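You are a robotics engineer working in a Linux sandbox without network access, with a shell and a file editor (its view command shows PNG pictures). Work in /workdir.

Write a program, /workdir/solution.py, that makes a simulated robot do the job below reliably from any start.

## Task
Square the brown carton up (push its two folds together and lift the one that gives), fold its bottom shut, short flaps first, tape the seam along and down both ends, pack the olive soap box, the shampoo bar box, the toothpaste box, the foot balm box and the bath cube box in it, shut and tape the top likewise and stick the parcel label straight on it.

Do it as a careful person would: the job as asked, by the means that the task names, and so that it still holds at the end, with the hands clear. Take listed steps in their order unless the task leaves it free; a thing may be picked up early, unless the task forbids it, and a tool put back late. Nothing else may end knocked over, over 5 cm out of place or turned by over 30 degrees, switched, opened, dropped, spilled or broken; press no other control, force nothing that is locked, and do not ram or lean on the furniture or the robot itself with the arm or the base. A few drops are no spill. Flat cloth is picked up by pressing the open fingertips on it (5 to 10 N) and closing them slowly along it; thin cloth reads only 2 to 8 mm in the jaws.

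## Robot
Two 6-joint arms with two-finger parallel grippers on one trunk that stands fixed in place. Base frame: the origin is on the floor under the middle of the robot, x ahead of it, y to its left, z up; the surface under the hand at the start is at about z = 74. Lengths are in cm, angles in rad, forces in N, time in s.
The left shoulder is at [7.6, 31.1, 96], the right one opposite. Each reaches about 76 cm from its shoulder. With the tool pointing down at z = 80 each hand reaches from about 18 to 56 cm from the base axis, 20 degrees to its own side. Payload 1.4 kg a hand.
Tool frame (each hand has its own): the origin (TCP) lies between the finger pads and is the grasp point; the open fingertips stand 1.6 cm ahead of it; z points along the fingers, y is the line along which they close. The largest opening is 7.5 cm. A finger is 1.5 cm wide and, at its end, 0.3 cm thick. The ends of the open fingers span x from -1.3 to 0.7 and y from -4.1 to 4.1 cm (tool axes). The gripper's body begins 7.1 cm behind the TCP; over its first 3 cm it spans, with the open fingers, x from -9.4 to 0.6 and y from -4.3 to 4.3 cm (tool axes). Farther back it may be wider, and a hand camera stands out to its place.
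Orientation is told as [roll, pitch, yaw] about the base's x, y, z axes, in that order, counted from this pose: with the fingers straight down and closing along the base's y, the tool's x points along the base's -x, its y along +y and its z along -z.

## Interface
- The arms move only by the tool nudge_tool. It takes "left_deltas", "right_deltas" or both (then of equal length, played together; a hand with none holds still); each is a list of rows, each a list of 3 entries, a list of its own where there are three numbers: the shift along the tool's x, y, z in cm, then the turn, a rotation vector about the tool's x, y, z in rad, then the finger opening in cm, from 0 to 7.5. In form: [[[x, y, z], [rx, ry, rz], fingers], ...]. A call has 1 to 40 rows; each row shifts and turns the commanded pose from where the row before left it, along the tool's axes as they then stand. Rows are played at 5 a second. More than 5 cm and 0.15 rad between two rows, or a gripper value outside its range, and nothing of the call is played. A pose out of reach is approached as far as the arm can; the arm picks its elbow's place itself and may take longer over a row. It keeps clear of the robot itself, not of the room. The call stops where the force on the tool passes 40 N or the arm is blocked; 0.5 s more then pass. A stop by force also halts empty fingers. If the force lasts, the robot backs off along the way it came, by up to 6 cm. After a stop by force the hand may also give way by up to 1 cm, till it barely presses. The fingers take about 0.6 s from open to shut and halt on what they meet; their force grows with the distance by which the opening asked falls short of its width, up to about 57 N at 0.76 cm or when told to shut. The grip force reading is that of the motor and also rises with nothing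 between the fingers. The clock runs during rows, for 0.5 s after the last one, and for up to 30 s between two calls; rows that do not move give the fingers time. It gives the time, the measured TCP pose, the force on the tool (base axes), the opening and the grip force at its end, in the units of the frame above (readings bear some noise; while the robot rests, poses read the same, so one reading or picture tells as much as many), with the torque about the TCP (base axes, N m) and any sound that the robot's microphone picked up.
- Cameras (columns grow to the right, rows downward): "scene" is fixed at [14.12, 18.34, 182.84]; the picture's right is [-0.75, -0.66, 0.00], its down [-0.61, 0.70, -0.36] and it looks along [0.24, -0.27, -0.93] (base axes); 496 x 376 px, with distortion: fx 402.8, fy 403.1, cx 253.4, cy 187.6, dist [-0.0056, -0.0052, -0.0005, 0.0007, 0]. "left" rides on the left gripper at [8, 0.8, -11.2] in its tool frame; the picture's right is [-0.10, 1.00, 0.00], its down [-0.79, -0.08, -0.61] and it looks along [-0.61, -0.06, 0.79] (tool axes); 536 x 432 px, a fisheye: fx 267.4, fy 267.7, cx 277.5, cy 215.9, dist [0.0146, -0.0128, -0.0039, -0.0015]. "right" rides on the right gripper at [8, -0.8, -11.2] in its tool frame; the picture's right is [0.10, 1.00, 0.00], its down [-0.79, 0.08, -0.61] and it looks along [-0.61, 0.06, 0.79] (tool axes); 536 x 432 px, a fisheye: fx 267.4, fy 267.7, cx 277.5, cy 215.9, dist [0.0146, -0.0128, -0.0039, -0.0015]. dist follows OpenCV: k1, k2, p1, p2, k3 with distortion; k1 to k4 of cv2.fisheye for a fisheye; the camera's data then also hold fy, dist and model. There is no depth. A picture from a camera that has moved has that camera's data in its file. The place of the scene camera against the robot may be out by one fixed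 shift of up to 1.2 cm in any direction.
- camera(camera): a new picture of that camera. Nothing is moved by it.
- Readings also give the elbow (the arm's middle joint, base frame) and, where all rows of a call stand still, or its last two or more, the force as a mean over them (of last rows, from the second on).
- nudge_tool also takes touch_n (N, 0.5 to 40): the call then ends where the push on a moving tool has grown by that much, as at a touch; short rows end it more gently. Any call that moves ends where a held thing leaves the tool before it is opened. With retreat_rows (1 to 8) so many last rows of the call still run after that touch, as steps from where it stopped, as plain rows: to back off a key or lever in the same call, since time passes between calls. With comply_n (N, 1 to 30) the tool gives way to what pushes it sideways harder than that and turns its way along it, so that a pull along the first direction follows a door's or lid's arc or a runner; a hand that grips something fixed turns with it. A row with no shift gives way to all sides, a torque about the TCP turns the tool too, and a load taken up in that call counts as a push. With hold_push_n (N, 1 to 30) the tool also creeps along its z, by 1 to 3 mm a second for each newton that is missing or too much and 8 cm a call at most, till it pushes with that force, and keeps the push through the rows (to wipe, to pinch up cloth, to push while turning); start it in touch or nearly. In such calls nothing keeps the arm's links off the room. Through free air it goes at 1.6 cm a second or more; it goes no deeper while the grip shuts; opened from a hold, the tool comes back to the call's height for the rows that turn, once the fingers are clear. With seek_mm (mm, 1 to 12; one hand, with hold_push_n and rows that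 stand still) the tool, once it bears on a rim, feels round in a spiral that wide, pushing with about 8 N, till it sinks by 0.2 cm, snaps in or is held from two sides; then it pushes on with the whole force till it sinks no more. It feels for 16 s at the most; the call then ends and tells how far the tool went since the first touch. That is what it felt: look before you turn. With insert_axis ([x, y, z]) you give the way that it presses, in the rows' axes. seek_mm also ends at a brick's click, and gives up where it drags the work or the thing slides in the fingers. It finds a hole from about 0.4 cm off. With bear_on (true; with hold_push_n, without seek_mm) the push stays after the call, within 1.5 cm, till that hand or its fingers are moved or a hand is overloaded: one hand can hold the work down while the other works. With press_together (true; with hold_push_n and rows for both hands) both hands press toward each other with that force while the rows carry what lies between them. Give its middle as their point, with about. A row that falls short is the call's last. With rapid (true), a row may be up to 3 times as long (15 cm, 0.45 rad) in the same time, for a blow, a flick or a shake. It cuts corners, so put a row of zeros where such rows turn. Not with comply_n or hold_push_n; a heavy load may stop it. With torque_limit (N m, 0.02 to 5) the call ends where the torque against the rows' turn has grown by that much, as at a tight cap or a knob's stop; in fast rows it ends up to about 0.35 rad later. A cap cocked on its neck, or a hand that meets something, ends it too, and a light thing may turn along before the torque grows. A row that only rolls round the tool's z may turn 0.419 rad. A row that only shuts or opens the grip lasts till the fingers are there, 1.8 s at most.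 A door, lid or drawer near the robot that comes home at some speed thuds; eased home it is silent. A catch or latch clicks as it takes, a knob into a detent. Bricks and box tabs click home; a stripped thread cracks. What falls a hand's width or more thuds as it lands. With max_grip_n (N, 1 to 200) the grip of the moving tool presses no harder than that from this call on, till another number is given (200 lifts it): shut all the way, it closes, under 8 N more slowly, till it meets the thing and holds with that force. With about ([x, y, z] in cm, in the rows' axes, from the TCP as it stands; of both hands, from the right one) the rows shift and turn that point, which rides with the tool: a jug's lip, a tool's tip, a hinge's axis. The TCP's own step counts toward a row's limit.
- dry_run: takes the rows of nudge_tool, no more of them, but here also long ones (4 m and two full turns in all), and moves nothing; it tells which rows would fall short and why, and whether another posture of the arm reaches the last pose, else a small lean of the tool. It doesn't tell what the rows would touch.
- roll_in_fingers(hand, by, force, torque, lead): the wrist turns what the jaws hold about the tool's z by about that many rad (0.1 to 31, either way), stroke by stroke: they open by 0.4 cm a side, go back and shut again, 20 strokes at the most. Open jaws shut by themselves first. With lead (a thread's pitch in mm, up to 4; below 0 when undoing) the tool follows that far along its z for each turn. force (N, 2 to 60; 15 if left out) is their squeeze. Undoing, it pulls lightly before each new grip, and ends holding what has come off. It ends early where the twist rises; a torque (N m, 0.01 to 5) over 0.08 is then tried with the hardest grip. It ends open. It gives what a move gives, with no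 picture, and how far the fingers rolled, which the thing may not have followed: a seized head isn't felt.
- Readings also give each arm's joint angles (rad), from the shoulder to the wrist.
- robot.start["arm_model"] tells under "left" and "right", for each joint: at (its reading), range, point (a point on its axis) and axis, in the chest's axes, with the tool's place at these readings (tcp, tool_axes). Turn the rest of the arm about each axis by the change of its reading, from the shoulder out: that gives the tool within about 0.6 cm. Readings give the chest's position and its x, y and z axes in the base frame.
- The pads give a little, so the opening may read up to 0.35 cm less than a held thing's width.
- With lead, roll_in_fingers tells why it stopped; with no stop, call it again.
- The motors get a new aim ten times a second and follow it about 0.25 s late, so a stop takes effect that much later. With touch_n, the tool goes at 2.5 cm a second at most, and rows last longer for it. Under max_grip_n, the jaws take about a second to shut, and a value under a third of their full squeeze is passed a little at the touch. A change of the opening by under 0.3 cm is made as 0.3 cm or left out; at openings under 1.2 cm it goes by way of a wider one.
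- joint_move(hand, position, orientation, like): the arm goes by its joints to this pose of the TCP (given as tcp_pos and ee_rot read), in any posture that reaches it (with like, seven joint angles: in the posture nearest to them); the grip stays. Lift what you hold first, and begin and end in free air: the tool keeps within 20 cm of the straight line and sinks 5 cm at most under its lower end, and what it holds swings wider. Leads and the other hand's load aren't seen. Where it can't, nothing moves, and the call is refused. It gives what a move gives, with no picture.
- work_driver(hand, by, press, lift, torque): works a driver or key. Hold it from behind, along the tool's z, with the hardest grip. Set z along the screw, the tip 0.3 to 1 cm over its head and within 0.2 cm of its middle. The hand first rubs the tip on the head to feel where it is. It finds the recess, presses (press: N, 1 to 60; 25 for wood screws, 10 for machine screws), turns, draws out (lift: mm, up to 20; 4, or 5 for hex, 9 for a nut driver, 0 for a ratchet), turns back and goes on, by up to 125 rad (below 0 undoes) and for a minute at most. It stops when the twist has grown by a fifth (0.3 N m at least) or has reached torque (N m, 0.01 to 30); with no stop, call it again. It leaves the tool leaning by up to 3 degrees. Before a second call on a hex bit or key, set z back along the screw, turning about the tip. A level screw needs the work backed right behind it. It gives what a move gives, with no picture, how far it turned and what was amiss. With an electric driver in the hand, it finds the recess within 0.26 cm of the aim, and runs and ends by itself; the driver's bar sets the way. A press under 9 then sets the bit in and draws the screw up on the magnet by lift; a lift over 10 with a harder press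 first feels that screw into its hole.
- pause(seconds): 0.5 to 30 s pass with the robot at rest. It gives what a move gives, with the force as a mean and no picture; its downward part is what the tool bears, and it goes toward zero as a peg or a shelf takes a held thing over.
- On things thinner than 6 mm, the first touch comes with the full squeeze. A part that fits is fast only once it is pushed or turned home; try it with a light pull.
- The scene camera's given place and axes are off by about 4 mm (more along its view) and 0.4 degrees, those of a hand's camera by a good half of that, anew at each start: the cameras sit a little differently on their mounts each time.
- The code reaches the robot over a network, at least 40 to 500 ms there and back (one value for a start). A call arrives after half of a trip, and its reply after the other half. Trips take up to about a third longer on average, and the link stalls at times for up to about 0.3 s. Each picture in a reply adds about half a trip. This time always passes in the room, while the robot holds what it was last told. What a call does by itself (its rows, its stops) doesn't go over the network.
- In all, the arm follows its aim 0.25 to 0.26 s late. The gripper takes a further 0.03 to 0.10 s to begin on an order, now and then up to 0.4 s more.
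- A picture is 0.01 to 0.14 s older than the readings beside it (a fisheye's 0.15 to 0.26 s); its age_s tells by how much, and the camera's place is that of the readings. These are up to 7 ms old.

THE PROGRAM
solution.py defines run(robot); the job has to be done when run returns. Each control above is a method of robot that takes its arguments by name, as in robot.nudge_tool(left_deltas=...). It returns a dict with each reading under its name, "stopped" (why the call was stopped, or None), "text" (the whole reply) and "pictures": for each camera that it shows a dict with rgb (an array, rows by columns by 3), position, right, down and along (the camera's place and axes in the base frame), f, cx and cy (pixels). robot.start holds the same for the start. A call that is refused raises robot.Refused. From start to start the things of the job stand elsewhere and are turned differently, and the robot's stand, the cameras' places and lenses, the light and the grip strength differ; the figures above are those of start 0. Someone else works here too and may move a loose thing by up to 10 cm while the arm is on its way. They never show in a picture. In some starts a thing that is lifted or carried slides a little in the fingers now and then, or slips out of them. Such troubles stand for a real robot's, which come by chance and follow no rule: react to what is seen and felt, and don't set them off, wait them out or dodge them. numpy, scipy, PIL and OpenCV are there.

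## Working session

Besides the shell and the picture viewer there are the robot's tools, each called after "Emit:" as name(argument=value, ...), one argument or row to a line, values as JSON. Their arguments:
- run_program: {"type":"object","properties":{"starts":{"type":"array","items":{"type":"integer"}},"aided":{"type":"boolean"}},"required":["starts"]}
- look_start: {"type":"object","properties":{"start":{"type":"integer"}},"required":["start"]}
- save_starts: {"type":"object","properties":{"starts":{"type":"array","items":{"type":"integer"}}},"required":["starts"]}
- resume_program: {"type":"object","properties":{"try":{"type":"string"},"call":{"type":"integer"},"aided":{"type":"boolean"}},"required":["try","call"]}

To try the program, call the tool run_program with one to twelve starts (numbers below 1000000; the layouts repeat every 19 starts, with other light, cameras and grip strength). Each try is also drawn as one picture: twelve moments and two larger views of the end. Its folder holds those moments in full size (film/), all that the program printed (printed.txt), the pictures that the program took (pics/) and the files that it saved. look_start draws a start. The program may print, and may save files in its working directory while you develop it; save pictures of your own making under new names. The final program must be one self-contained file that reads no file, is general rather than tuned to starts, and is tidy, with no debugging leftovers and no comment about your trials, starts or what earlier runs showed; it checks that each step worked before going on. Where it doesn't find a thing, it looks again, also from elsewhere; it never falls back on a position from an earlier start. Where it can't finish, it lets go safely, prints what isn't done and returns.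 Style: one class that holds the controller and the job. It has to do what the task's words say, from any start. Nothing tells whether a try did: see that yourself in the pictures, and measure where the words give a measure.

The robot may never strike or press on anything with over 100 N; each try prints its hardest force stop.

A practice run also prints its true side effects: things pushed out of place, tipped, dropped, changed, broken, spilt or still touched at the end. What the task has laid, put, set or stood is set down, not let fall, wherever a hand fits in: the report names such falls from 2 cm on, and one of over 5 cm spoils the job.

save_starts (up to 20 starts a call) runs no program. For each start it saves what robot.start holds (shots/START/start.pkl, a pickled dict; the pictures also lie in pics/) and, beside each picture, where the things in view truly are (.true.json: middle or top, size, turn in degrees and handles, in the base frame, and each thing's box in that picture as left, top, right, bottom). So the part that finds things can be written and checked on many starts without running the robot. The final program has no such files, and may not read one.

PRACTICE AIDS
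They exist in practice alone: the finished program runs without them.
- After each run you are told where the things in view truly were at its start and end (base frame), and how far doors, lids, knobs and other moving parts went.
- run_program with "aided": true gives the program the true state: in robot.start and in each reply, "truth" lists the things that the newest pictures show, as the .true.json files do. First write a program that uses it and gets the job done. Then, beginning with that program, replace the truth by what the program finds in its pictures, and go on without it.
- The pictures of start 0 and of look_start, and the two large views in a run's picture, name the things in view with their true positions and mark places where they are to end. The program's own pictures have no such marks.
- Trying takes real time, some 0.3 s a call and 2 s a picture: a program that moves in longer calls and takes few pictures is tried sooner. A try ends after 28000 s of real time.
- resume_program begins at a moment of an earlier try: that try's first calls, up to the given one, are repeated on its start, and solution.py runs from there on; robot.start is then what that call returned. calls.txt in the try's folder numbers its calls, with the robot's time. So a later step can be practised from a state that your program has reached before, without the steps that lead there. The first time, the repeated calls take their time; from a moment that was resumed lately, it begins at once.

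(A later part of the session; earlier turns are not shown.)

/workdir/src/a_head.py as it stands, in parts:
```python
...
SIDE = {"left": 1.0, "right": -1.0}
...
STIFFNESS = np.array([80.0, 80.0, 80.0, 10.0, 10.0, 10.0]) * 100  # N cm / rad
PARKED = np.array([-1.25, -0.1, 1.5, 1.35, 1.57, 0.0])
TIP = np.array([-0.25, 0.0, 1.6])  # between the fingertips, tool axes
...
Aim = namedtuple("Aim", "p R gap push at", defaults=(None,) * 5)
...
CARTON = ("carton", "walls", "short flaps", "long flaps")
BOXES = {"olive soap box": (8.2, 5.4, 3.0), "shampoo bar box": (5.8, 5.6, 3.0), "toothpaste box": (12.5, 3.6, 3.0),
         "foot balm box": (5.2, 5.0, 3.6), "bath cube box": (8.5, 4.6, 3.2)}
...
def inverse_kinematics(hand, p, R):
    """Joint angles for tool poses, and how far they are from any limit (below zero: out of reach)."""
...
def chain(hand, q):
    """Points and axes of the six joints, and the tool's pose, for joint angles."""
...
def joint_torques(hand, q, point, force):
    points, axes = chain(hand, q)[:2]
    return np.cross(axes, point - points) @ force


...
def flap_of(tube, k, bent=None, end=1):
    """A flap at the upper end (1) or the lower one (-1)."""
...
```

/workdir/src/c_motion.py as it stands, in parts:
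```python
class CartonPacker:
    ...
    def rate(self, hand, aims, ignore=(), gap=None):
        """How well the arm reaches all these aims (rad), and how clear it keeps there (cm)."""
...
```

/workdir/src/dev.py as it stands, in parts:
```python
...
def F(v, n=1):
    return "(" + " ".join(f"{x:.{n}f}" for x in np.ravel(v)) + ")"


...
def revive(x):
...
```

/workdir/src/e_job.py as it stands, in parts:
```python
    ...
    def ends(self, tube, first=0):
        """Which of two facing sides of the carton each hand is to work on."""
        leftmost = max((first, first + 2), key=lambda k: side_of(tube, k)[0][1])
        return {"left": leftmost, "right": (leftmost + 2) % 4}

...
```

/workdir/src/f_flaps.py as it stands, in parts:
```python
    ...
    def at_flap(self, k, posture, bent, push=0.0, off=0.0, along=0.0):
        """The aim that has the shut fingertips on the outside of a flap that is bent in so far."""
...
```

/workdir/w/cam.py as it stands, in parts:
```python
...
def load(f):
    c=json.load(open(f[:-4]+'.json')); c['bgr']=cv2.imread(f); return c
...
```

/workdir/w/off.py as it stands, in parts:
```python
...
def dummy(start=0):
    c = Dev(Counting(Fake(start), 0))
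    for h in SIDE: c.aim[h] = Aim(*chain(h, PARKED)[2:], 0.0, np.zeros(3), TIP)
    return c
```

```bash
cd /workdir; cat src/g_boxes.py; cat src/dev.py; cat w/e35.py; cat w/e33.py; cat w/e34.py; cat w/dry.py; cat w/off.py
```

```text
    # ---------------------------------------------------------------- the boxes

    @staticmethod
    def box_grip(box, quarter, pitch, offset, twist=0.0):
        """The tool's pose at a box, and the box's width between the fingers."""
        x = turned(UP, 90 * quarter) @ box.R[:, 0]
        R = turned(UP, twist) @ leaning(x, pitch, x)
        spot = box.centre + offset * x + (box.half[2] - 0.3) * UP
        return Aim(spot, R, 7.5), 2 * box.half[1 - quarter % 2]

    @staticmethod
    def as_load(box, aim):
        r = box.half.min()
        spread = [np.linspace(r - half, half - r, int(half / r + 0.99)) for half in box.half]
        centres = (box.centre + np.array(list(itertools.product(*spread))) @ box.R.T - aim.p) @ aim.R
        return Load(np.column_stack([centres, np.full(len(centres), r + 0.2)]), (box.centre - aim.p) @ aim.R, 0.7)

    def box_grips(self, name, hand, twists=(0,)):
        """The ways in which a hand can take a box, the best first."""
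        box = self.blocks[name][0]

        def plan(_, *option):
            aim = self.box_grip(box, *option)[0]
            return [aim._replace(p=aim.p + z * UP) for z in (7, 3, 0)]

        spare = min(box.half[0] - 1.6, 2.6)
        options = choices(graded((0, 1, 2, 3) if box.half[0] < 3 else (0, 2)), graded(range(-50, 21, 10), -20, 200),
                          graded((-spare, 0, spare), 0, 10), graded(twists, 0, 25))
        return self.ranked(hand, plan, options, (name,), need=0.2, enough=1.0, count=len(options))

    def pick(self, hand, name, grip):
        """Takes a box and lifts it. Tells whether it is in the fingers."""
        box = self.blocks[name][0]
        aim, width = self.box_grip(box, *grip)
        self.travel(**{hand: aim._replace(p=aim.p + 7 * UP)})
        self.move(**{hand: aim}, step=2.0)
        self.fingers(hand, 0.0, rest=5, max_grip_n=14)
        self.dbg("picked " + name, hand)  #dbg
        if abs(self.opening(hand) - width) > 0.6:
            self.fingers(hand, 7.5)
            self.move(**{hand: self.shifted(hand, 7 * UP)})
            return False
        self.held[hand] = self.as_load(box, self.box_grip(box, *grip[:3])[0])
        del self.blocks[name]
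        self.move(**{hand: self.shifted(hand, 7 * UP)}, step=2.0)
        return True

    def let_go(self, hand, name, box, gap):
        self.held[hand] = None
        self.fingers(hand, gap)
        self.blocks[name] = [box]

    def pack(self, name):
        """Sets a box down at its place in the carton, leaning so that the hand keeps to the carton's middle."""
        hand, box = "left", self.blocks[name][0]
        along, side, inner, roll, height = PLACES[name]
        _, d, across = self.seam()
        floor = np.array([*self.carton.centre[:2], TABLE + 2 * CARD + height])

        def setting(grip, tilt, up, share=1.0, back=0.0):
            aim, width = self.box_grip(box, *grip[:3])
            lying = turned(UP, bearing(d) - bearing(box.R[:, 0]) - 90 * grip[0])
            turn = turned(d, -side * roll * share) @ turned(across, tilt) @ lying
            low = ((corners([box]) - box.centre) @ turn[2]).min()
            aside = side * (inner + width / 2) * across
            centre = floor + (along - back) * d + share * aside * np.cos(np.radians(1.6 * roll)) + (up - low) * UP
            flat = Block(floor + along * d + aside + box.half[2] * UP, lying @ box.R, box.half)
            return Aim(centre + turn @ (aim.p - box.centre), turn @ aim.R, width + 1.1), flat

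        def plan(_, grip, tilt, back):
            return [setting(grip, tilt, *step)[0] for step in
                    ((0.5,), (2, 1, back), (4.5, 1, back), (7.5, 0.75, back), (10.5, 0.5, back), (19.3 - height, 0.3, back))]

        grips = [(-score, option) for score, option, _ in self.box_grips(name, hand)]
        options = choices(grips, graded((-8, -4, 0, 4, 8), 0, 40), graded((0, -0.8), 0, 10))
        option = self.choose([hand], plan, options, "pack the " + name, ignore=("carton", *BOXES), need=0.1, enough=3)[1]
        aims = plan(hand, *option)
        print("      clear", [self.nearest(hand, a) for a in aims], "tcp", F([(aims[0].p - floor) @ v for v in (d, across, UP)]))  #dbg
        if not self.pick(hand, name, option[0]):
            return False
        self.travel(left=aims[-1]._replace(gap=0.0))
        self.move(left=[aim._replace(gap=0.0) for aim in aims[-2::-1]], step=2.0)
        self.dbg("set " + name, hand)  #dbg
        self.let_go(hand, name, setting(*option[:2], 0)[1], aims[0].gap)
        self.move(left=[self.shifted(hand, 2.5 * UP), *aims[3:]])
        return True

    def put_aside(self, name, spots):
        """Sets a box down on one of these spots, lying along the arm."""
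        hand, box = "left", self.blocks[name][0]

        def setting(grip, spot, turn):
            aim = self.box_grip(box, *grip[:3])[0]
            lying = turned(UP, bearing(spot - np.array([6.0, 30.0, 0.0])) + turn - bearing(box.R[:, 0]) - 90 * grip[0])
            flat = Block(np.array([*spot[:2], box.centre[2]]), lying @ box.R, box.half)
            return Aim(flat.centre + lying @ (aim.p - box.centre), lying @ aim.R, 7.5), flat

        def plan(_, *option):
            aim = setting(*option)[0]
            return [aim, aim._replace(p=aim.p + 7 * UP)]

        grips = [(-score, option) for score, option, _ in self.box_grips(name, hand, (0, -15, 15, -28, 28))[:6]]
        option = self.choose([hand], plan, choices(grips, spots, graded((180, 150, 210, 120, 240, 90, 270), 180, 100)),
                             "move the " + name, ignore=(name,), need=0.3, enough=1.0)[1]
        if not self.pick(hand, name, option[0]):
            return False
        down, over = plan(hand, *option)
        self.travel(left=over._replace(gap=0.0))
        self.move(left=down._replace(gap=0.0), step=2.0)
        self.let_go(hand, name, setting(*option)[1], 7.5)
        self.move(left=over)
        return True

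# ---------------------------------------------------------------- development only
import base64, pickle, traceback, zlib


def F(v, n=1):
    return "(" + " ".join(f"{x:.{n}f}" for x in np.ravel(v)) + ")"


class Counting:
    def __init__(self, robot, n):
        self.robot, self.n, self.start, self.Refused = robot, n, robot.start, robot.Refused
        self.truth = robot.start.get("truth")

    def __getattr__(self, name):
        def call(**k):
            r = getattr(self.robot, name)(**k)
            self.n += 1
            self.truth = r.get("truth")
            return r
        return call


class Dev(CartonPacker):
    T = None
    fake = None

    def play(self, rows, options):
        qs = {h: inverse_kinematics(h, *(np.array([pose[k] for _, pose in rows[h]]) for k in (0, 1)))[0] if h in rows
              else inverse_kinematics(h, *self.sent[h])[0] for h in SIDE}
        qa = {h: self.joints_at(h, [a for a, _ in rows[h]]) if h in rows else self.joints(h) for h in SIDE}
        apart = [self.arms_apart("left", q["left"], q["right"]).min() + 1.5 for q in (qs, qa)]
        if min(apart) < 1.5:
            print("   !! arms apart (cmd, aim)", F(apart))
        return super().play(rows, options)

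    def say(self, hand, label="", at=TIP):
        p, R = self.pose(hand)
        a = self.aim[hand]
        print(f"[{self.robot.n}] {label} {hand[0]} at={F(p + R @ at)} e={F(p + R @ at - a.p - a.R @ at)} f={F(self.felt(hand, at))} g={self.opening(hand)} {self.last['stopped'] or ''}")

    def truth(self, label="", cam=None, quiet=False):
        if cam:
            self.robot.camera(camera=cam)
        if self.robot.truth is None:
            return {}
        T = {t["name"].replace("brown carton ", ""): t for t in self.robot.truth}
        self.T = dict(self.T or {}, **T)
        W = {"".join(w[0] for w in k.split()): t["now"] for k, t in T.items() if "now" in t}
        wall = W.get("lw", W.get("rw", 180 - W.get("bw", 180)))
        s = f"wall={wall:.0f} " + " ".join(f"{k}={a:.0f}" for k, a in sorted(W.items()) if k[-1] == "f" and abs(a) > 0.6)
        c, i = T.get("brown carton"), T.get("inside")
        if not quiet:
            print(f"  T{self.robot.n}", label, s, (c["centre"], c["yaw"], c["tilt"]) if c else "", ("in", i["top"], i["yaw"]) if i and not c else "")
        return T

    def dbg(self, label, *hands):
        self.truth(label)
        if hands:
            print("      ", *[f"{h[0]}: e={F(self.point(h, self.aim[h].at) - self.aim[h].p - self.aim[h].R @ self.aim[h].at)} f={F(self.felt(h, self.aim[h].at))} g={self.opening(h)}" for h in hands], self.last["stopped"] or "")

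    def dbg_roller(self, step):
        top, d, n = self.seam()
        at = self.aim["right"].at; p = self.point("right", at) - top; f = self.felt("right", at)
        c = (self.truth(quiet=True).get("brown carton") or {})
        print(f"  R{self.robot.n}", F(step), "->", F([p @ d, p @ n, p[2]]), "f", F([f @ d, f @ n, f[2]]), c.get("centre", ""), c.get("yaw", ""), self.last["stopped"] or "", *re.findall("heard.*", self.last["text"]))

    def dbg_pictures(self):
        self.robot.camera(camera="left")
        T = self.truth("", "scene", True)
        g = T.get("blue tape gun") or {}
        if "handles" in g:
            top, d, n = self.seam()
            v = unit(np.array(g["centre"]) - g["handles"][0]); R = frame(-n - (-n @ v) * v, v) @ turned(UP, -9.9)
            p = np.array(g["centre"]) + R @ GUN_ROLLER - top
            print("       TRUE roller", F([p @ d, p @ n, p[2]]), g["tilt"], g["yaw"])

    def true_carton(self, E):
        T = self.truth("see", "scene", True)
        if not T:
            return E
        f = T.get("brown carton")
        if f is None:
            f = dict(T["inside"]) if "inside" in T else None
        ref = self.T["brown carton"] if f is None else f
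        R = turned(UP, wrapped(ref["yaw"] - bearing(E.R[:, 0]), 180)) @ E.R
        W = {k: t["now"] for k, t in T.items() if "now" in t}
        shear = W.get("left wall", W.get("right wall", 180 - W.get("back wall", 180 - E.shear)))
        if E.shut: shear = 90.0
        tube = E._replace(R=R, shear=shear)
        for name, ks in (("brown carton", (1, 3)), ("back wall", (1, 3)), ("left wall", (0, 2)), ("right wall", (0, 2))):
            if name in T:
                P = panels(tube)
                off = min((np.array(T[name]["centre"]) - P[k].centre for k in ks), key=np.linalg.norm)
                tube = tube._replace(centre=tube.centre + off)
                break
        flaps = list(E.flaps)
        for name, t in T.items():
            if name.endswith("flap") and (np.array(t["pivot"]) - tube.centre) @ tube.R[:, 2] > 0:
                flaps[int(np.argmin([np.linalg.norm(side_of(tube, k)[0] - t["pivot"]) for k in range(4)]))] = t["now"]
        return on_table(tube._replace(flaps=tuple(flaps)))

    def see_carton(self):
        E = self.carton
        self.note(self.true_carton(E))
        t = self.carton
        print(f"  see carton {F(t.centre)} yaw {bearing(t.R[:, 0]):.0f} shear {t.shear:.0f} flaps {F(t.flaps, 0)} | expected {F(E.centre)} {bearing(E.R[:, 0]):.0f} {E.shear:.0f}")

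    def nearest(self, hand, aim, names=("walls", "short flaps", "long flaps")):
        tool = self.tool_balls(hand, aim.gap)
        cen, rad = arm_balls(hand, self.joints_at(hand, [aim])[0], tool)
        d, nm, k, i = min(((block_distance(b, cen) - rad).min(), nm, k, (block_distance(b, cen) - rad).argmin()) for nm in names for k, b in enumerate(self.blocks[nm]))
        return f"{d:.1f} {nm[0]}{k} {F(tool[i - 13][:3], 0) if i >= 13 else i}"

    def true_boxes(self):
        top, d, n = self.seam()
        for t in self.robot.truth or []:
            p = np.array(t.get("centre", [999, 0, 0])) - top
            if t["name"] in BOXES and np.linalg.norm(p[:2]) < 14:
                print("       ", t["name"][:8], F([p @ d, p @ n, t["centre"][2] - TABLE]), "yaw", round(wrapped(t["yaw"] - bearing(d), 180)), "tilt", t["tilt"], t["foot_top_z"])

    def true_start(self):
        self.park()
        T = self.truth("", "scene", True) or self.fake
        true_blocks(self, T)
        f = T["brown carton"]; u = heading(f["yaw"])
        self.note(on_table(Tube(np.array(f["centre"]) + 8 * u, np.column_stack([u, UP, np.cross(u, UP)]), 2.0, False, (0, 0, 0, 0))))

    def mark(self, name):
        state = {k: v for k, v in self.__dict__.items() if k not in ("robot", "last")}
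        plain = lambda o: (type(o).__name__, [plain(x) for x in o]) if hasattr(o, "_fields") else ("dict", {k: plain(v) for k, v in o.items()}) if isinstance(o, dict) else (type(o).__name__, [plain(x) for x in o]) if isinstance(o, (list, tuple)) else ("raw", o)
        with open(f"state_{name}.pkl", "wb") as f:
            pickle.dump((self.robot.n, name, plain(state), {k: v for k, v in self.last.items() if k not in ("pictures", "truth")}), f)
        print(f"== {name} call {self.robot.n} t={self.last['time_s']:.0f}")


def revive(x):
    kind, v = x
    if kind == "raw":
        return v
    if kind == "dict":
        return {k: revive(w) for k, w in v.items()}
    items = [revive(w) for w in v]
    return items if kind == "list" else tuple(items) if kind == "tuple" else globals()[kind](*items)


def make(robot, cls):
    if STATE:
        n, name, state, last = pickle.loads(zlib.decompress(base64.b64decode(STATE)))
        c = cls.__new__(cls)
        c.robot, c.last = Counting(robot, n), last
        c.__dict__.update(revive(state))
        return c, name
    return cls(Counting(robot, 0)), None


def true_blocks(c, T):
    for name, t in T.items():
        if "box" in name:
            c.blocks[name] = [Block(np.array(t["centre"]), turned(UP, t["yaw"]), np.array(t["size"]) / 2)]
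        if "gun" in name:
            c.blocks["gun"] = [Block(np.array(t["centre"]), turned(UP, t["yaw"]), np.array(t["size"]) / 2)]
        if "label" in name and "feeder" not in c.blocks:
            R = turned(UP, t["yaw"])
            c.blocks["feeder"] = [Block(np.array(t["centre"][:2] + [77.8]) + 2.6 * R[:, 1], R, np.array([6, 7, 3.8]))]

FOLD, TAPE, PACK = (np.array([41.0, -4.0]), -90), (np.array([40.5, -7.0]), -31), (np.array([40.0, 0.0]), -41)
def run(robot):
    c, stage = make(robot, Dev)
    steps = ["upright", "placed", "packed", "fold2", "shorts2", "swung2", "longs2", "gun2", "taped2", "back2"]
    todo = steps[steps.index(stage) + 1 if stage else 0:]
    for step in todo:
        if step == "placed":
            for name, spot in (("foot balm box", (38, 40)), ("shampoo bar box", (30, 36)), ("bath cube box", (50, 38))):
                c.put_aside(name, [(0, np.array([*spot, 0.0]))])
            c.park(); true_blocks(c, c.truth("", "scene", True))
            c.swing_round(*PACK); c.park(); c.see_carton(); true_blocks(c, c.truth("", "scene", True))
        if step == "packed":
            for name in PLACES:
                try:
                    c.pack(name)
                except Trouble as e:
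                    print(e)
                    c.put_aside(name, [(0, np.array([42.0, 28.0, 0]))])
                    true_blocks(c, {k: t for k, t in c.truth("", "scene", True).items() if k == name})
                    c.pack(name)
                c.park("left"); c.see_carton(); c.true_boxes()
        if step == "fold2":
            c.swing_round(*FOLD); c.see_carton(); c.true_boxes()
        if step == "shorts2":
            c.shut_short_flaps(left=152, right=108); c.see_carton()
        if step == "swung2":
            c.swing_round(*TAPE); c.see_carton()
        if step == "longs2":
            c.shut_long_flaps(); c.see_carton(); assert min(c.carton.flaps) > 35
        if step == "gun2":
            c.park(); c.blocks["gun"] = [Block(np.array([46.3, -46.9, 76.9]), turned(UP, 21), GUN_HALF)]; c.take_gun(); c.see_carton()
        if step == "taped2":
            c.tape(); c.park("left")
        if step == "back2":
            c.return_gun(); c.park(); c.see_carton()
        c.mark(step)

FOLD, TAPE = (np.array([41.0, -4.0]), -90), (np.array([40.5, -7.0]), -31)
def run(robot):
    c, stage = make(robot, Dev)
    steps = ["lying", "stood", "square", "shorts", "swung", "longs", "gun", "taped", "back"]
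    todo = steps[steps.index(stage) + 1 if stage else 0:]
    c.blocks.setdefault("gun", [Block(np.array([47.6, -48.2, 76.9]), np.eye(3), GUN_HALF)]) if stage not in ("gun", "taped") else 0
    for step in todo:
        if step == "lying":
            c.true_start()
            c.square_up(); c.see_carton()
        if step == "stood":
            c.stand_up(FOLD[0], FOLD[1] + 12); c.see_carton()
        if step == "square":
            c.shear_square(*FOLD); c.see_carton()
        if step == "shorts":
            c.push_flaps(True, 158, 4.5, 12); c.see_carton()
        if step == "swung":
            c.swing_round(*TAPE); c.see_carton()
        if step == "longs":
            c.push_flaps(False, 88, 9.0, 3); c.see_carton()
        if step == "gun":
            c.park(); T = c.truth("", "scene"); true_blocks(c, T); c.take_gun(); c.see_carton()
        if step == "taped":
            c.tape(); c.park("left")
        if step == "back":
            c.return_gun(); c.park(); c.see_carton()
        c.mark(step)

PACK = (np.array([41.0, -4.0]), -45)
def run(robot):
    c, stage = make(robot, Dev)
    steps = ["back", "tipped", "upright"]
    todo = steps[steps.index(stage) + 1 if stage else 0:]
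    for step in todo:
        if step == "tipped":
            c.tip_over(4.0); c.see_carton()
        if step == "upright":
            c.park("right"); c.stand_up(*PACK); c.park(); c.see_carton()
        c.mark(step)
"""runs solution.py against a fake robot that follows exactly (reach check). usage: dry.py"""
import sys, pickle, numpy as np
from scipy.spatial.transform import Rotation
g = {}; exec(open('/workdir/solution.py').read(), g)
import json, glob
N = int(sys.argv[1]) if len(sys.argv) > 1 else 17
FAKE = {t["name"].replace("brown carton ", ""): t for f in glob.glob(f'/workdir/shots/{N}/pics/*.true.json') for t in (lambda d: d if isinstance(d, list) else d.get('things', d.get('truth')))(json.load(open(f)))}
FAKE.setdefault("blue tape gun", dict(centre=[47.6, -48.2, 76.9], yaw=0, size=[30.7, 12.5, 5.8]))
class R:
    Refused = RuntimeError
    def __init__(s):
        s.start = pickle.load(open(f'/workdir/shots/{N}/start.pkl', 'rb')); s.n = 0; s.t = 0
    def reply(s):
        c = s.c; d = dict(c.last, stopped=None, text="", truth=None)
        for h in ("left", "right"):
            p, Rm = c.command(h, c.aim[h]._replace(push=None)) if False else (c.aim[h].p, c.aim[h].R)
            d[h + "_tcp_pos"] = p; d[h + "_ee_rot"] = Rotation.from_matrix(Rm @ g["TOOL_DOWN"].T).as_euler("xyz"); d[h + "_finger_gap"] = c.aim[h].gap
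        return d
    def nudge_tool(s, **k):
        s.n += 1; s.t += 0.5 + 0.2 * len(k.get("left_deltas") or k.get("right_deltas")); return s.reply()
    def camera(s, **k): return s.reply()
    def pause(s, **k): return s.reply()
r = R(); make = g["make"]
def mk(robot, cls):
    c, st = make(robot, cls); r.c = c; roll = c.roll
    def fake_roll(*steps, **k):
        a, z = roll(*steps, **k)
        return (a, z - 3) if len(steps) == 1 and len(steps[0]) == 5 and steps[0][4] == 7 and a > 12.5 else (a, z)
    c.roll = fake_roll; c.fake = FAKE; c.opening = lambda h: (c.aim[h].gap or getattr(c, "_w", 0)); bg = c.box_grip; c.box_grip = lambda *a: (lambda r: (setattr(c, "_w", r[1]), r)[1])(bg(*a)); c.mark = lambda n: print("==", n); return c, st
g["make"] = mk
g["run"](r); print("calls", r.n, "time", round(r.t))
"""offline harness: from off import *; c=dummy()"""
import glob, pickle, sys
exec("".join(open(p).read() for p in sorted(glob.glob('/workdir/src/[a-y]_*.py'))) + open('/workdir/src/dev.py').read())
class Fake:
    Refused = RuntimeError
    def __init__(s, start=0): s.start = pickle.load(open(f'/workdir/shots/{start}/start.pkl','rb'))
def dummy(start=0):
    c = Dev(Counting(Fake(start), 0))
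    for h in SIDE: c.aim[h] = Aim(*chain(h, PARKED)[2:], 0.0, np.zeros(3), TIP)
    return c
```

Emit:
resume_program(
  try="062_start17",
  call=246,
  aided=true,
)

```text
start 17: the program crashed; ended at 622 s after 24 calls; force stops 0; side effects: kit carton front top is still touched; kit carton back top is still touched; shampoo bar box was let fall 2 cm into its place; picture: runs/065_start17/film.png
truly, at the start (base frame, cm): brown carton middle [44.0, -7.0, 74.2], turned -90.0 degrees; olive soap box middle [37.2, 25.6, 75.5], turned -82.0 degrees; brown carton inside top [39.5, -7.0, 82.3], turned -90.0 degrees; shampoo bar box middle [47.0, 14.9, 75.5], turned 52.0 degrees; toothpaste box middle [51.0, 26.6, 75.5], turned 82.0 degrees; foot balm box middle [61.7, 2.4, 75.8], turned -160.0 degrees; bath cube box middle [64.6, 19.1, 75.6], turned -110.0 degrees; parcel label middle [66.0, -35.0, 81.5], turned -90.0 degrees; brown carton front bottom flap middle [34.9, -7.0, 74.2], turned to 0.0 degrees (shut 90.0, open 0.0); brown carton left bottom flap middle [35.3, -3.5, 74.8], turned to 0.0 degrees (shut 90.0, open 0.0); brown carton back bottom flap middle [34.9, -23.0, 75.1], turned to 0.0 degrees (shut 90.0, open 0.0); brown carton left wall middle [44.0, -3.5, 74.8], turned to 2.0 degrees (shut 90.0, open 0.0); brown carton back wall middle [44.0, -23.0, 75.1], turned to 178.0 degrees (shut 90.0, open 0.0); brown carton front top flap middle [53.1, -7.0, 74.2], turned to 0.0 degrees (shut 90.0, open 0.0); brown carton left top flap middle [52.7, -3.5, 74.8], turned to 0.0 degrees (shut 90.0, open 0.0); brown carton back top flap middle [53.1, -23.0, 75.1], turned to 0.0 degrees (shut 90.0, open 0.0)
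truly, at the end (base frame, cm): olive soap box middle [42.7, -3.7, 76.1], turned -30.0 degrees; shampoo bar box middle [49.2, -7.2, 76.2], turned -27.0 degrees; toothpaste box middle [44.8, -5.4, 79.2], turned 149.0 degrees; foot balm box middle [45.6, -13.8, 76.5], turned -122.0 degrees; bath cube box middle [39.2, -9.6, 76.3], turned 150.0 degrees; parcel label middle [66.0, -35.0, 81.5], turned -90.0 degrees; brown carton front top flap middle [42.3, -2.5, 84.3], turned to 90.3 degrees (shut 90.0, open 0.0); brown carton back top flap middle [36.8, -13.2, 88.4], turned to 3.3 degrees (shut 90.0, open 0.0); brown carton right top flap middle [47.0, -10.2, 83.9], turned to 90.0 degrees (shut 90.0, open 0.0); brown carton back wall middle [36.7, -13.4, 79.2], turned to 92.4 degrees (shut 90.0, open 0.0); brown carton left top flap middle [34.0, -2.2, 83.5], turned to 96.1 degrees (shut 90.0, open 0.0); brown carton right wall middle [50.6, -12.2, 79.2], turned to 87.6 degrees (shut 90.0, open 0.0); brown carton front bottom flap middle [42.3, -2.5, 74.2], turned to 90.0 degrees (shut 90.0, open 0.0); brown carton right bottom flap middle [47.0, -10.2, 74.5], turned to 89.7 degrees (shut 90.0, open 0.0); brown carton back bottom flap middle [38.7, -9.9, 74.2], turned to 90.0 degrees (shut 90.0, open 0.0); brown carton left wall middle [30.5, -0.3, 79.2], turned to 87.6 degrees (shut 90.0, open 0.0)
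truly, parts that move: brown carton front bottom flap turns from 90 (shut) to 0 (open) degrees: 0 at the start, 0 to 90.2 on the way, 90 at the end; brown carton left bottom flap turns from 90 (shut) to 0 (open) degrees: 0 at the start, 0 to 0 on the way, 0 at the end; brown carton back bottom flap turns from 90 (shut) to 0 (open) degrees: 0 at the start, 0 to 90.2 on the way, 90 at the end; brown carton left wall turns from 90 (shut) to 0 (open) degrees: 2 at the start, 2 to 87.6 on the way, 87.6 at the end; brown carton back wall turns from 90 (shut) to 0 (open) degrees: 178 at the start, 92.4 to 178 on the way, 92.4 at the end; brown carton front top flap turns from 90 (shut) to 0 (open) degrees: 0 at the start, 0 to 90.4 on the way, 90.3 at the end; brown carton left top flap turns from 90 (shut) to 0 (open) degrees: 0 at the start, 0 to 96.1 on the way, 96.1 at the end; brown carton back top flap turns from 90 (shut) to 0 (open) degrees: 0 at the start, -0.3 to 18.2 on the way, 3.3 at the end
, 79.2], -30.0, 90) 
       r: e=(-2.7 -2.1 -2.9) f=(4.6 8.6 -3.6) g=0.0 
       right r (1.5) angle (32.3)
  T262 pushing wall=88 btf=14 fbf=90 ftf=90 ltf=96 rbf=90 rtf=90 ([44.4, 1.0, 79.2], -31.0, 90) 
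       r: e=(-3.4 -2.5 -3.2) f=(5.3 9.6 -6.5) g=0.0 
       right r (0.7) angle (43.5)
  T263 pushing wall=88 bbf=90 btf=18 fbf=90 ftf=90 ltf=96 rtf=90 ([44.4, 1.0, 79.2], -31.0, 90) 
       r: e=(-4.3 -3.4 -3.3) f=(5.3 9.6 -10.5) g=0.0 
       right r (0.7) angle (-161.4)
  T264 pushing wall=88 bbf=90 btf=5 fbf=90 ftf=90 ltf=96 rtf=90 ([44.4, 1.0, 79.2], -31.0, 90) 
       r: e=(-1.4 -1.1 -0.4) f=(0.7 -0.8 -1.1) g=0.0 
       right r (7.6) angle (-137.8)
  T265 pushing wall=88 btf=5 fbf=90 ftf=90 ltf=96 rbf=90 rtf=90 ([44.4, 1.0, 79.2], -31.0, 90) 
       r: e=(1.1 -0.3 1.0) f=(-0.8 -0.7 1.4) g=0.0 
       right r (5.6) angle (-115.3)
  T266 pushing wall=88 btf=5 fbf=90 ftf=90 ltf=96 rbf=90 rtf=90 ([44.4, 1.0, 79.2], -31.0, 90) 
       r: e=(2.3 0.9 2.6) f=(-0.4 -0.3 0.9) g=0.0 
       right r (4.6) angle (-68.2)
  T267 pushing wall=88 btf=5 fbf=90 ftf=90 ltf=96 rbf=90 rtf=90 ([44.4, 1.0, 79.2], -31.0, 90) 
       r: e=(3.9 3.3 5.5) f=(-0.0 0.2 0.2) g=0.0 
       right r (9.4) angle (-0.0)
  T268 pushing wall=88 btf=5 fbf=90 ftf=90 ltf=96 rbf=90 rtf=90 ([44.4, 1.0, 79.2], -31.0, 90) 
       r: e=(2.3 3.9 2.9) f=(0.6 0.6 -1.0) g=0.0 
       right r (10.7) angle (36.1)
  T269 pushing wall=88 btf=1 fbf=90 ftf=90 ltf=96 rbf=90 rtf=90 ([44.4, 1.0, 79.2], -31.0, 90) 
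       r: e=(0.6 1.8 -0.4) f=(0.1 0.7 -4.8) g=0.0 
       right r (7.0) angle (64.6)
  T270 pushing wall=88 btf=3 fbf=90 ftf=90 ltf=96 rbf=90 rtf=90 ([44.4, 1.0, 79.2], -31.0, 90) 
       r: e=(0.4 0.5 1.1) f=(2.6 3.9 -20.8) g=0.0 
       right r (6.3) angle (72.2)
Traceback (most recent call last):
  File "solution.py", line 1372, in run
    c.shut_long_flaps(); c.see_carton(); assert min(c.carton.flaps) > 35
    ~~~~~~~~~~~~~~~~~^^
  File "solution.py", line 900, in shut_long_flaps
    chosen.update(push(choice(["right"], graded((-4, -2, 0), chosen["left"][0], 6))))
                  ~~~~^^^^^^^^^^^^^^^^^^^^^^^^^^^^^^^^^^^^^^^^^^^^^^^^^^^^^^^^^^^^^^
  File "solution.py", line 889, in push
    raise Trouble("a long flap does not go in")
<run_path>.Trouble: a long flap does not go in
```

```bash
cd /workdir; cat runs/065_start17/printed.txt | head -60; ls runs/065_start17/film runs/065_start17/pics | head -60
```

```text
   choose hold the short flap down [(np.float64(-0.62), 'right', (0, -20, 0))]
  T248 pinned wall=88 bbf=90 fbf=90 ftf=1 rbf=90 rtf=112 ([44.1, 0.7, 79.2], -30.0, 90) 
       r: e=(-1.3 -0.4 -1.4) f=(-0.7 -0.4 -17.7) g=0.0 
   choose fold a long flap [(np.float64(-1.52), 'left', (-4, (180, 50, 45)))]
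  T250 pushing wall=88 bbf=90 fbf=90 ftf=14 rbf=90 rtf=112 ([44.1, 0.7, 79.2], -30.0, 90) 
       l: e=(-0.8 -0.4 0.2) f=(-1.8 -6.1 -1.9) g=0.0 
       left r (6.5) angle (16.3)
  T251 pushing wall=88 bbf=90 fbf=90 ftf=28 rbf=90 rtf=112 ([44.1, 0.7, 79.2], -30.0, 90) 
       l: e=(-0.2 0.4 -0.5) f=(-2.4 -7.4 -4.4) g=0.0 
       left r (5.3) angle (34.6)
  T252 pushing wall=88 bbf=90 ftf=44 ltf=96 rbf=90 rtf=112 ([44.1, 0.7, 79.2], -30.0, 90) 
       l: e=(0.4 0.7 -0.6) f=(-2.9 -6.1 -5.9) g=0.0 
       left r (4.6) angle (52.0)
  T253 pushing wall=88 bbf=90 ftf=56 ltf=96 rbf=90 rtf=112 ([44.1, 0.7, 79.2], -30.0, 90) 
       l: e=(0.7 0.9 -0.4) f=(-2.3 -4.5 -8.4) g=0.0 
       left r (4.2) angle (68.3)
  T254 pushing wall=88 bbf=90 ftf=85 ltf=96 rbf=90 rtf=112 ([44.1, 0.7, 79.2], -30.0, 90) 
       l: e=(0.4 0.8 -1.1) f=(-1.7 -0.3 -7.8) g=0.0 
       left r (4.5) angle (96.4)
  T255 pushed wall=88 bbf=90 ftf=90 ltf=96 rbf=90 rtf=112 ([44.1, 0.7, 79.2], -30.0, 90) 
       l: e=(0.5 1.1 -1.2) f=(-1.2 -0.9 -13.1) g=0.0 r: e=(-1.3 -0.5 -1.4) f=(-0.7 -0.3 -17.8) g=0.0 
   choose fold a long flap [(np.float64(-0.08), 'right', (-4, (165, 40, 0)))]
  T258 pushing wall=88 btf=11 fbf=90 ftf=90 ltf=96 rbf=90 rtf=90 ([44.1, 0.7, 79.2], -30.0, 90) 
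       r: e=(0.3 0.6 0.5) f=(2.9 4.3 -1.5) g=0.0 
       right r (6.8) angle (14.9)
  T259 pushing wall=88 btf=14 fbf=90 ftf=90 ltf=96 rbf=90 rtf=90 ([44.1, 0.7, 79.2], -30.0, 90) 
       r: e=(-1.3 -1.3 -1.4) f=(4.1 7.4 -3.2) g=0.0 
       right r (3.9) angle (21.2)
  T260 pushing wall=88 btf=10 fbf=90 ftf=90 ltf=96 rbf=90 rtf=90 ([44.3, 0.9, 79.2], -30.0, 90) 
       r: e=(-1.9 -1.8 -2.2) f=(4.4 8.5 -3.4) g=0.0 
       right r (2.7) angle (26.2)
  T261 pushing wall=88 btf=12 fbf=90 ftf=90 ltf=96 rbf=90 rtf=90 ([44.3, 0.9, 79.2], -30.0, 90) 
       r: e=(-2.7 -2.1 -2.9) f=(4.6 8.6 -3.6) g=0.0 
       right r (1.5) angle (32.3)
  T262 pushing wall=88 btf=14 fbf=90 ftf=90 ltf=96 rbf=90 rtf=90 ([44.4, 1.0, 79.2], -31.0, 90) 
       r: e=(-3.4 -2.5 -3.2) f=(5.3 9.6 -6.5) g=0.0 
       right r (0.7) angle (43.5)
  T263 pushing wall=88 bbf=90 btf=18 fbf=90 ftf=90 ltf=96 rtf=90 ([44.4, 1.0, 79.2], -31.0, 90) 
       r: e=(-4.3 -3.4 -3.3) f=(5.3 9.6 -10.5) g=0.0 
       right r (0.7) angle (-161.4)
  T264 pushing wall=88 bbf=90 btf=5 fbf=90 ftf=90 ltf=96 rtf=90 ([44.4, 1.0, 79.2], -31.0, 90) 
       r: e=(-1.4 -1.1 -0.4) f=(0.7 -0.8 -1.1) g=0.0 
       right r (7.6) angle (-137.8)
  T265 pushing wall=88 btf=5 fbf=90 ftf=90 ltf=96 rbf=90 rtf=90 ([44.4, 1.0, 79.2], -31.0, 90) 
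       r: e=(1.1 -0.3 1.0) f=(-0.8 -0.7 1.4) g=0.0 
       right r (5.6) angle (-115.3)
  T266 pushing wall=88 btf=5 fbf=90 ftf=90 ltf=96 rbf=90 rtf=90 ([44.4, 1.0, 79.2], -31.0, 90) 
       r: e=(2.3 0.9 2.6) f=(-0.4 -0.3 0.9) g=0.0 
       right r (4.6) angle (-68.2)
  T267 pushing wall=88 btf=5 fbf=90 ftf=90 ltf=96 rbf=90 rtf=90 ([44.4, 1.0, 79.2], -31.0, 90) 
       r: e=(3.9 3.3 5.5) f=(-0.0 0.2 0.2) g=0.0 
       right r (9.4) angle (-0.0)
  T268 pushing wall=88 btf=5 fbf=90 ftf=90 ltf=96 rbf=90 rtf=90 ([44.4, 1.0, 79.2], -31.0, 90) 
       r: e=(2.3 3.9 2.9) f=(0.6 0.6 -1.0) g=0.0 
       right r (10.7) angle (36.1)
  T269 pushing wall=88 btf=1 fbf=90 ftf=90 ltf=96 rbf=90 rtf=90 ([44.4, 1.0, 79.2], -31.0, 90) 
       r: e=(0.6 1.8 -0.4) f=(0.1 0.7 -4.8) g=0.0 
       right r (7.0) angle (64.6)
  T270 pushing wall=88 btf=3 fbf=90 ftf=90 ltf=96 rbf=90 rtf=90 ([44.4, 1.0, 79.2], -31.0, 90) 
       r: e=(0.4 0.5 1.1) f=(2.6 3.9 -20.8) g=0.0 
runs/065_start17/film:
00_578s.png
01_578s.png
02_578s.png
03_578s.png
04_578s.png
05_578s.png
06_609s.png
07_609s.png
08_609s.png
09_609s.png
10_622s.png
11_622s.png

runs/065_start17/pics:
299_scene.json
299_scene.png
```

View /workdir/runs/065_start17/film.png

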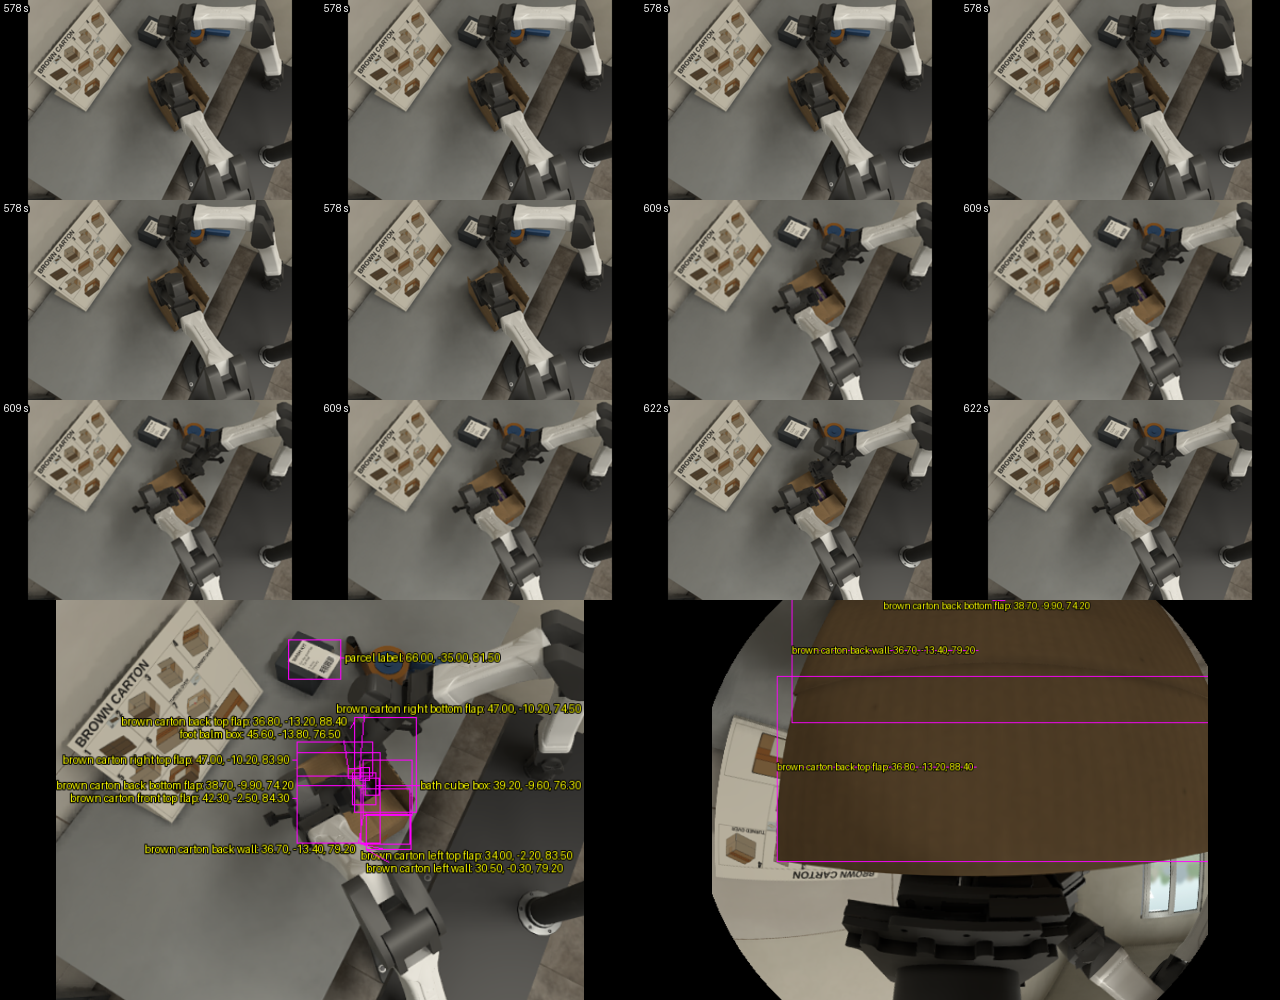

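```bash
cd /workdir; cat w/s11.py | head -20; cat > w/s13.py <<'E'
from off import *
import time
n,name,state,last=pickle.load(open('/workdir/runs/062_start17/state_swung2.pkl','rb'))
c=dummy(17); c.__dict__.update(revive(state)); c.last=last
for h in SIDE: c.aim[h] = Aim(*chain(h, PARKED)[2:], 0.0, np.zeros(3), TIP)
tube=c.carton; sides=c.ends(tube,1)
def stab(hand, aim, k, bent, r, M):
    q=inverse_kinematics(hand,aim.p,aim.R)[0]
    J=joint_torques(hand,q,aim.p+aim.R@aim.at,np.eye(3))
    C=J.T@(J/STIFFNESS[:,None])
    f=flap_of(c.carton,k,bent).R
    B=np.column_stack([f[:,2],-f[:,0]])
    K=np.linalg.inv(B.T@C@B)
    return np.linalg.eigvalsh(K+M/r**2*np.array([[0,-1],[-1,0]]))[0]
def at(k,spin,lean0,lean1,sweep,bent,along,push):
    return c.at_flap(k,(spin,np.interp(bent,[20,90],[lean0,lean1]),sweep),bent,push,0,along)
for hand in SIDE:
    k=sides[hand]; res=[]
    for along in (-4,0,4):
      for spin in range(0,360,30):
        for lean0 in (0,20,40,50,60,70,80):
          for lean1 in (10,25,40):
            for sweep in (-45,-30,-15,0,15,30,45):
                bs=(20,35,50,70,90)
                aims=[at(k,spin,lean0,lean1,sweep,b,along,8) for b in bs]
                reach,clear=c.rate(hand,aims,(*CARTON,*BOXES))
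                if reach>0.03 and clear>1:
                    s=[stab(hand,a,k,b,np.interp(b,[0,70],[6.3,5.4]),45) for a,b in zip(aims,bs)]
                    res.append((min(s),along,spin,lean0,lean1,sweep,reach,s))
    res.sort(key=lambda r:-r[0])
    print(hand,len(res))
    seen=set()
    for r in res:
        key=(r[3],r[5])
        if key in seen: continue
        seen.add(key); print(F(r[:7],2),F(r[7],2))
        if len(seen)>14: break
for hand,post,along in (("left",(180,50,45),-4),("right",(165,40,0),-4)):
    print(hand,[round(stab(hand,c.at_flap(sides[hand],post,b,8,0,along),sides[hand],b,np.interp(b,[0,70],[6.3,5.4]),45),2) for b in (20,35,50,70,90)])
E
cd w; time python3 s13.py
```

```text
from off import *
import pickle
n,name,state,last=pickle.load(open('/workdir/runs/060_start17/state_upright.pkl','rb'))
c=dummy(); c.__dict__.update(revive(state)); c.last=last
for h in SIDE: c.aim[h] = Aim(*chain(h, PARKED)[2:], 0.0, np.zeros(3), TIP)
t=c.carton
_, d, across = c.seam()
floor = np.array([*t.centre[:2], TABLE + 2 * CARD])
def worst(aims):
    q=c.joints_at("left",aims); cen,rad=arm_balls("left",q,hand_balls(aims[0].gap))
    out=[]
    for nm in ("walls","short flaps","long flaps"):
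        for k,b in enumerate(c.blocks[nm]):
            dd=block_distance(b,cen)-rad; i=np.unravel_index(dd.argmin(),dd.shape)
            out.append((round(dd.min(),1),nm,k,i[0], F(hand_balls(aims[0].gap)[i[1]-13]) if i[1]>=13 else i[1]))
    return sorted(out)[:3]
for along,pitch in ((8.7,-20),(8.7,-28),(8.7,-12),(6,-30),(0,-20),(-2,-20),(-2,-30)):
    x=d; row=1; roll=18
    R=turned(d,-row*roll)@leaning(x,pitch,x)
    p=floor+along*d+row*3.3*across+3.4*UP
left 1220
(1.74 4.00 0.00 70.00 25.00 15.00 0.24) (1.74 1.79 1.86 1.90 1.94)
(1.71 4.00 0.00 70.00 40.00 30.00 0.18) (1.71 1.95 2.12 2.07 1.79)
(1.51 4.00 0.00 70.00 40.00 45.00 0.12) (1.74 2.05 2.16 1.86 1.51)
(1.50 4.00 0.00 60.00 40.00 45.00 0.26) (1.50 1.78 1.93 1.76 1.51)
(1.42 4.00 0.00 60.00 25.00 30.00 0.31) (1.42 1.57 1.66 1.58 1.57)
(1.40 4.00 0.00 60.00 10.00 0.00 0.19) (1.40 1.41 1.46 1.52 1.63)
(1.39 4.00 0.00 60.00 10.00 15.00 0.36) (1.39 1.42 1.45 1.43 1.51)
(1.21 4.00 0.00 50.00 40.00 45.00 0.39) (1.21 1.49 1.70 1.64 1.51)
(1.11 4.00 0.00 50.00 10.00 30.00 0.35) (1.11 1.20 1.25 1.16 1.22)
(1.07 4.00 0.00 50.00 10.00 15.00 0.36) (1.07 1.17 1.27 1.34 1.51)
(1.06 4.00 0.00 50.00 10.00 0.00 0.27) (1.06 1.16 1.28 1.43 1.63)
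(0.93 4.00 0.00 40.00 25.00 45.00 0.45) (0.93 1.09 1.23 1.16 1.18)
(0.85 4.00 0.00 40.00 10.00 30.00 0.35) (0.85 0.95 1.05 1.08 1.22)
(0.81 4.00 0.00 40.00 10.00 15.00 0.36) (0.81 0.93 1.09 1.26 1.51)
(0.79 4.00 0.00 40.00 10.00 0.00 0.30) (0.79 0.93 1.11 1.34 1.63)
right 3077
(3.27 0.00 150.00 80.00 40.00 45.00 0.28) (3.27 3.36 3.46 3.49 3.31)
(3.14 0.00 90.00 80.00 40.00 30.00 0.20) (3.32 3.23 3.30 3.37 3.14)
(3.13 4.00 90.00 70.00 40.00 45.00 0.24) (3.13 3.28 3.48 3.52 3.17)
(2.94 -4.00 60.00 80.00 40.00 15.00 0.04) (3.06 2.94 3.03 3.17 2.97)
(2.73 -4.00 60.00 80.00 40.00 0.00 0.28) (2.94 2.73 2.77 2.96 2.84)
(2.68 0.00 90.00 70.00 40.00 30.00 0.32) (2.68 2.81 3.07 3.32 3.14)
(2.59 -4.00 60.00 80.00 40.00 -15.00 0.30) (2.81 2.59 2.63 2.81 2.70)
(2.51 4.00 90.00 60.00 25.00 45.00 0.28) (2.51 2.71 2.99 3.27 3.12)
(2.51 -4.00 30.00 80.00 40.00 -30.00 0.12) (2.78 2.55 2.56 2.67 2.51)
(2.40 -4.00 60.00 70.00 40.00 15.00 0.36) (2.40 2.50 2.79 3.11 2.97)
(2.39 -4.00 30.00 80.00 40.00 -45.00 0.06) (2.76 2.55 2.57 2.63 2.39)
(2.22 -4.00 60.00 70.00 40.00 0.00 0.44) (2.22 2.31 2.54 2.89 2.84)
(2.14 0.00 60.00 60.00 25.00 30.00 0.37) (2.14 2.29 2.60 2.97 3.09)
(2.09 -4.00 30.00 70.00 40.00 -15.00 0.16) (2.09 2.16 2.39 2.72 2.64)
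(2.03 -4.00 30.00 70.00 40.00 -30.00 0.22) (2.03 2.11 2.33 2.62 2.51)
left [np.float64(0.32), np.float64(0.43), np.float64(0.47), np.float64(0.43), np.float64(0.54)]
right [np.float64(0.28), np.float64(0.58), np.float64(1.04), np.float64(1.92), np.float64(2.66)]
real	0m41.120s
user	0m39.854s
sys	0m0.227s
```

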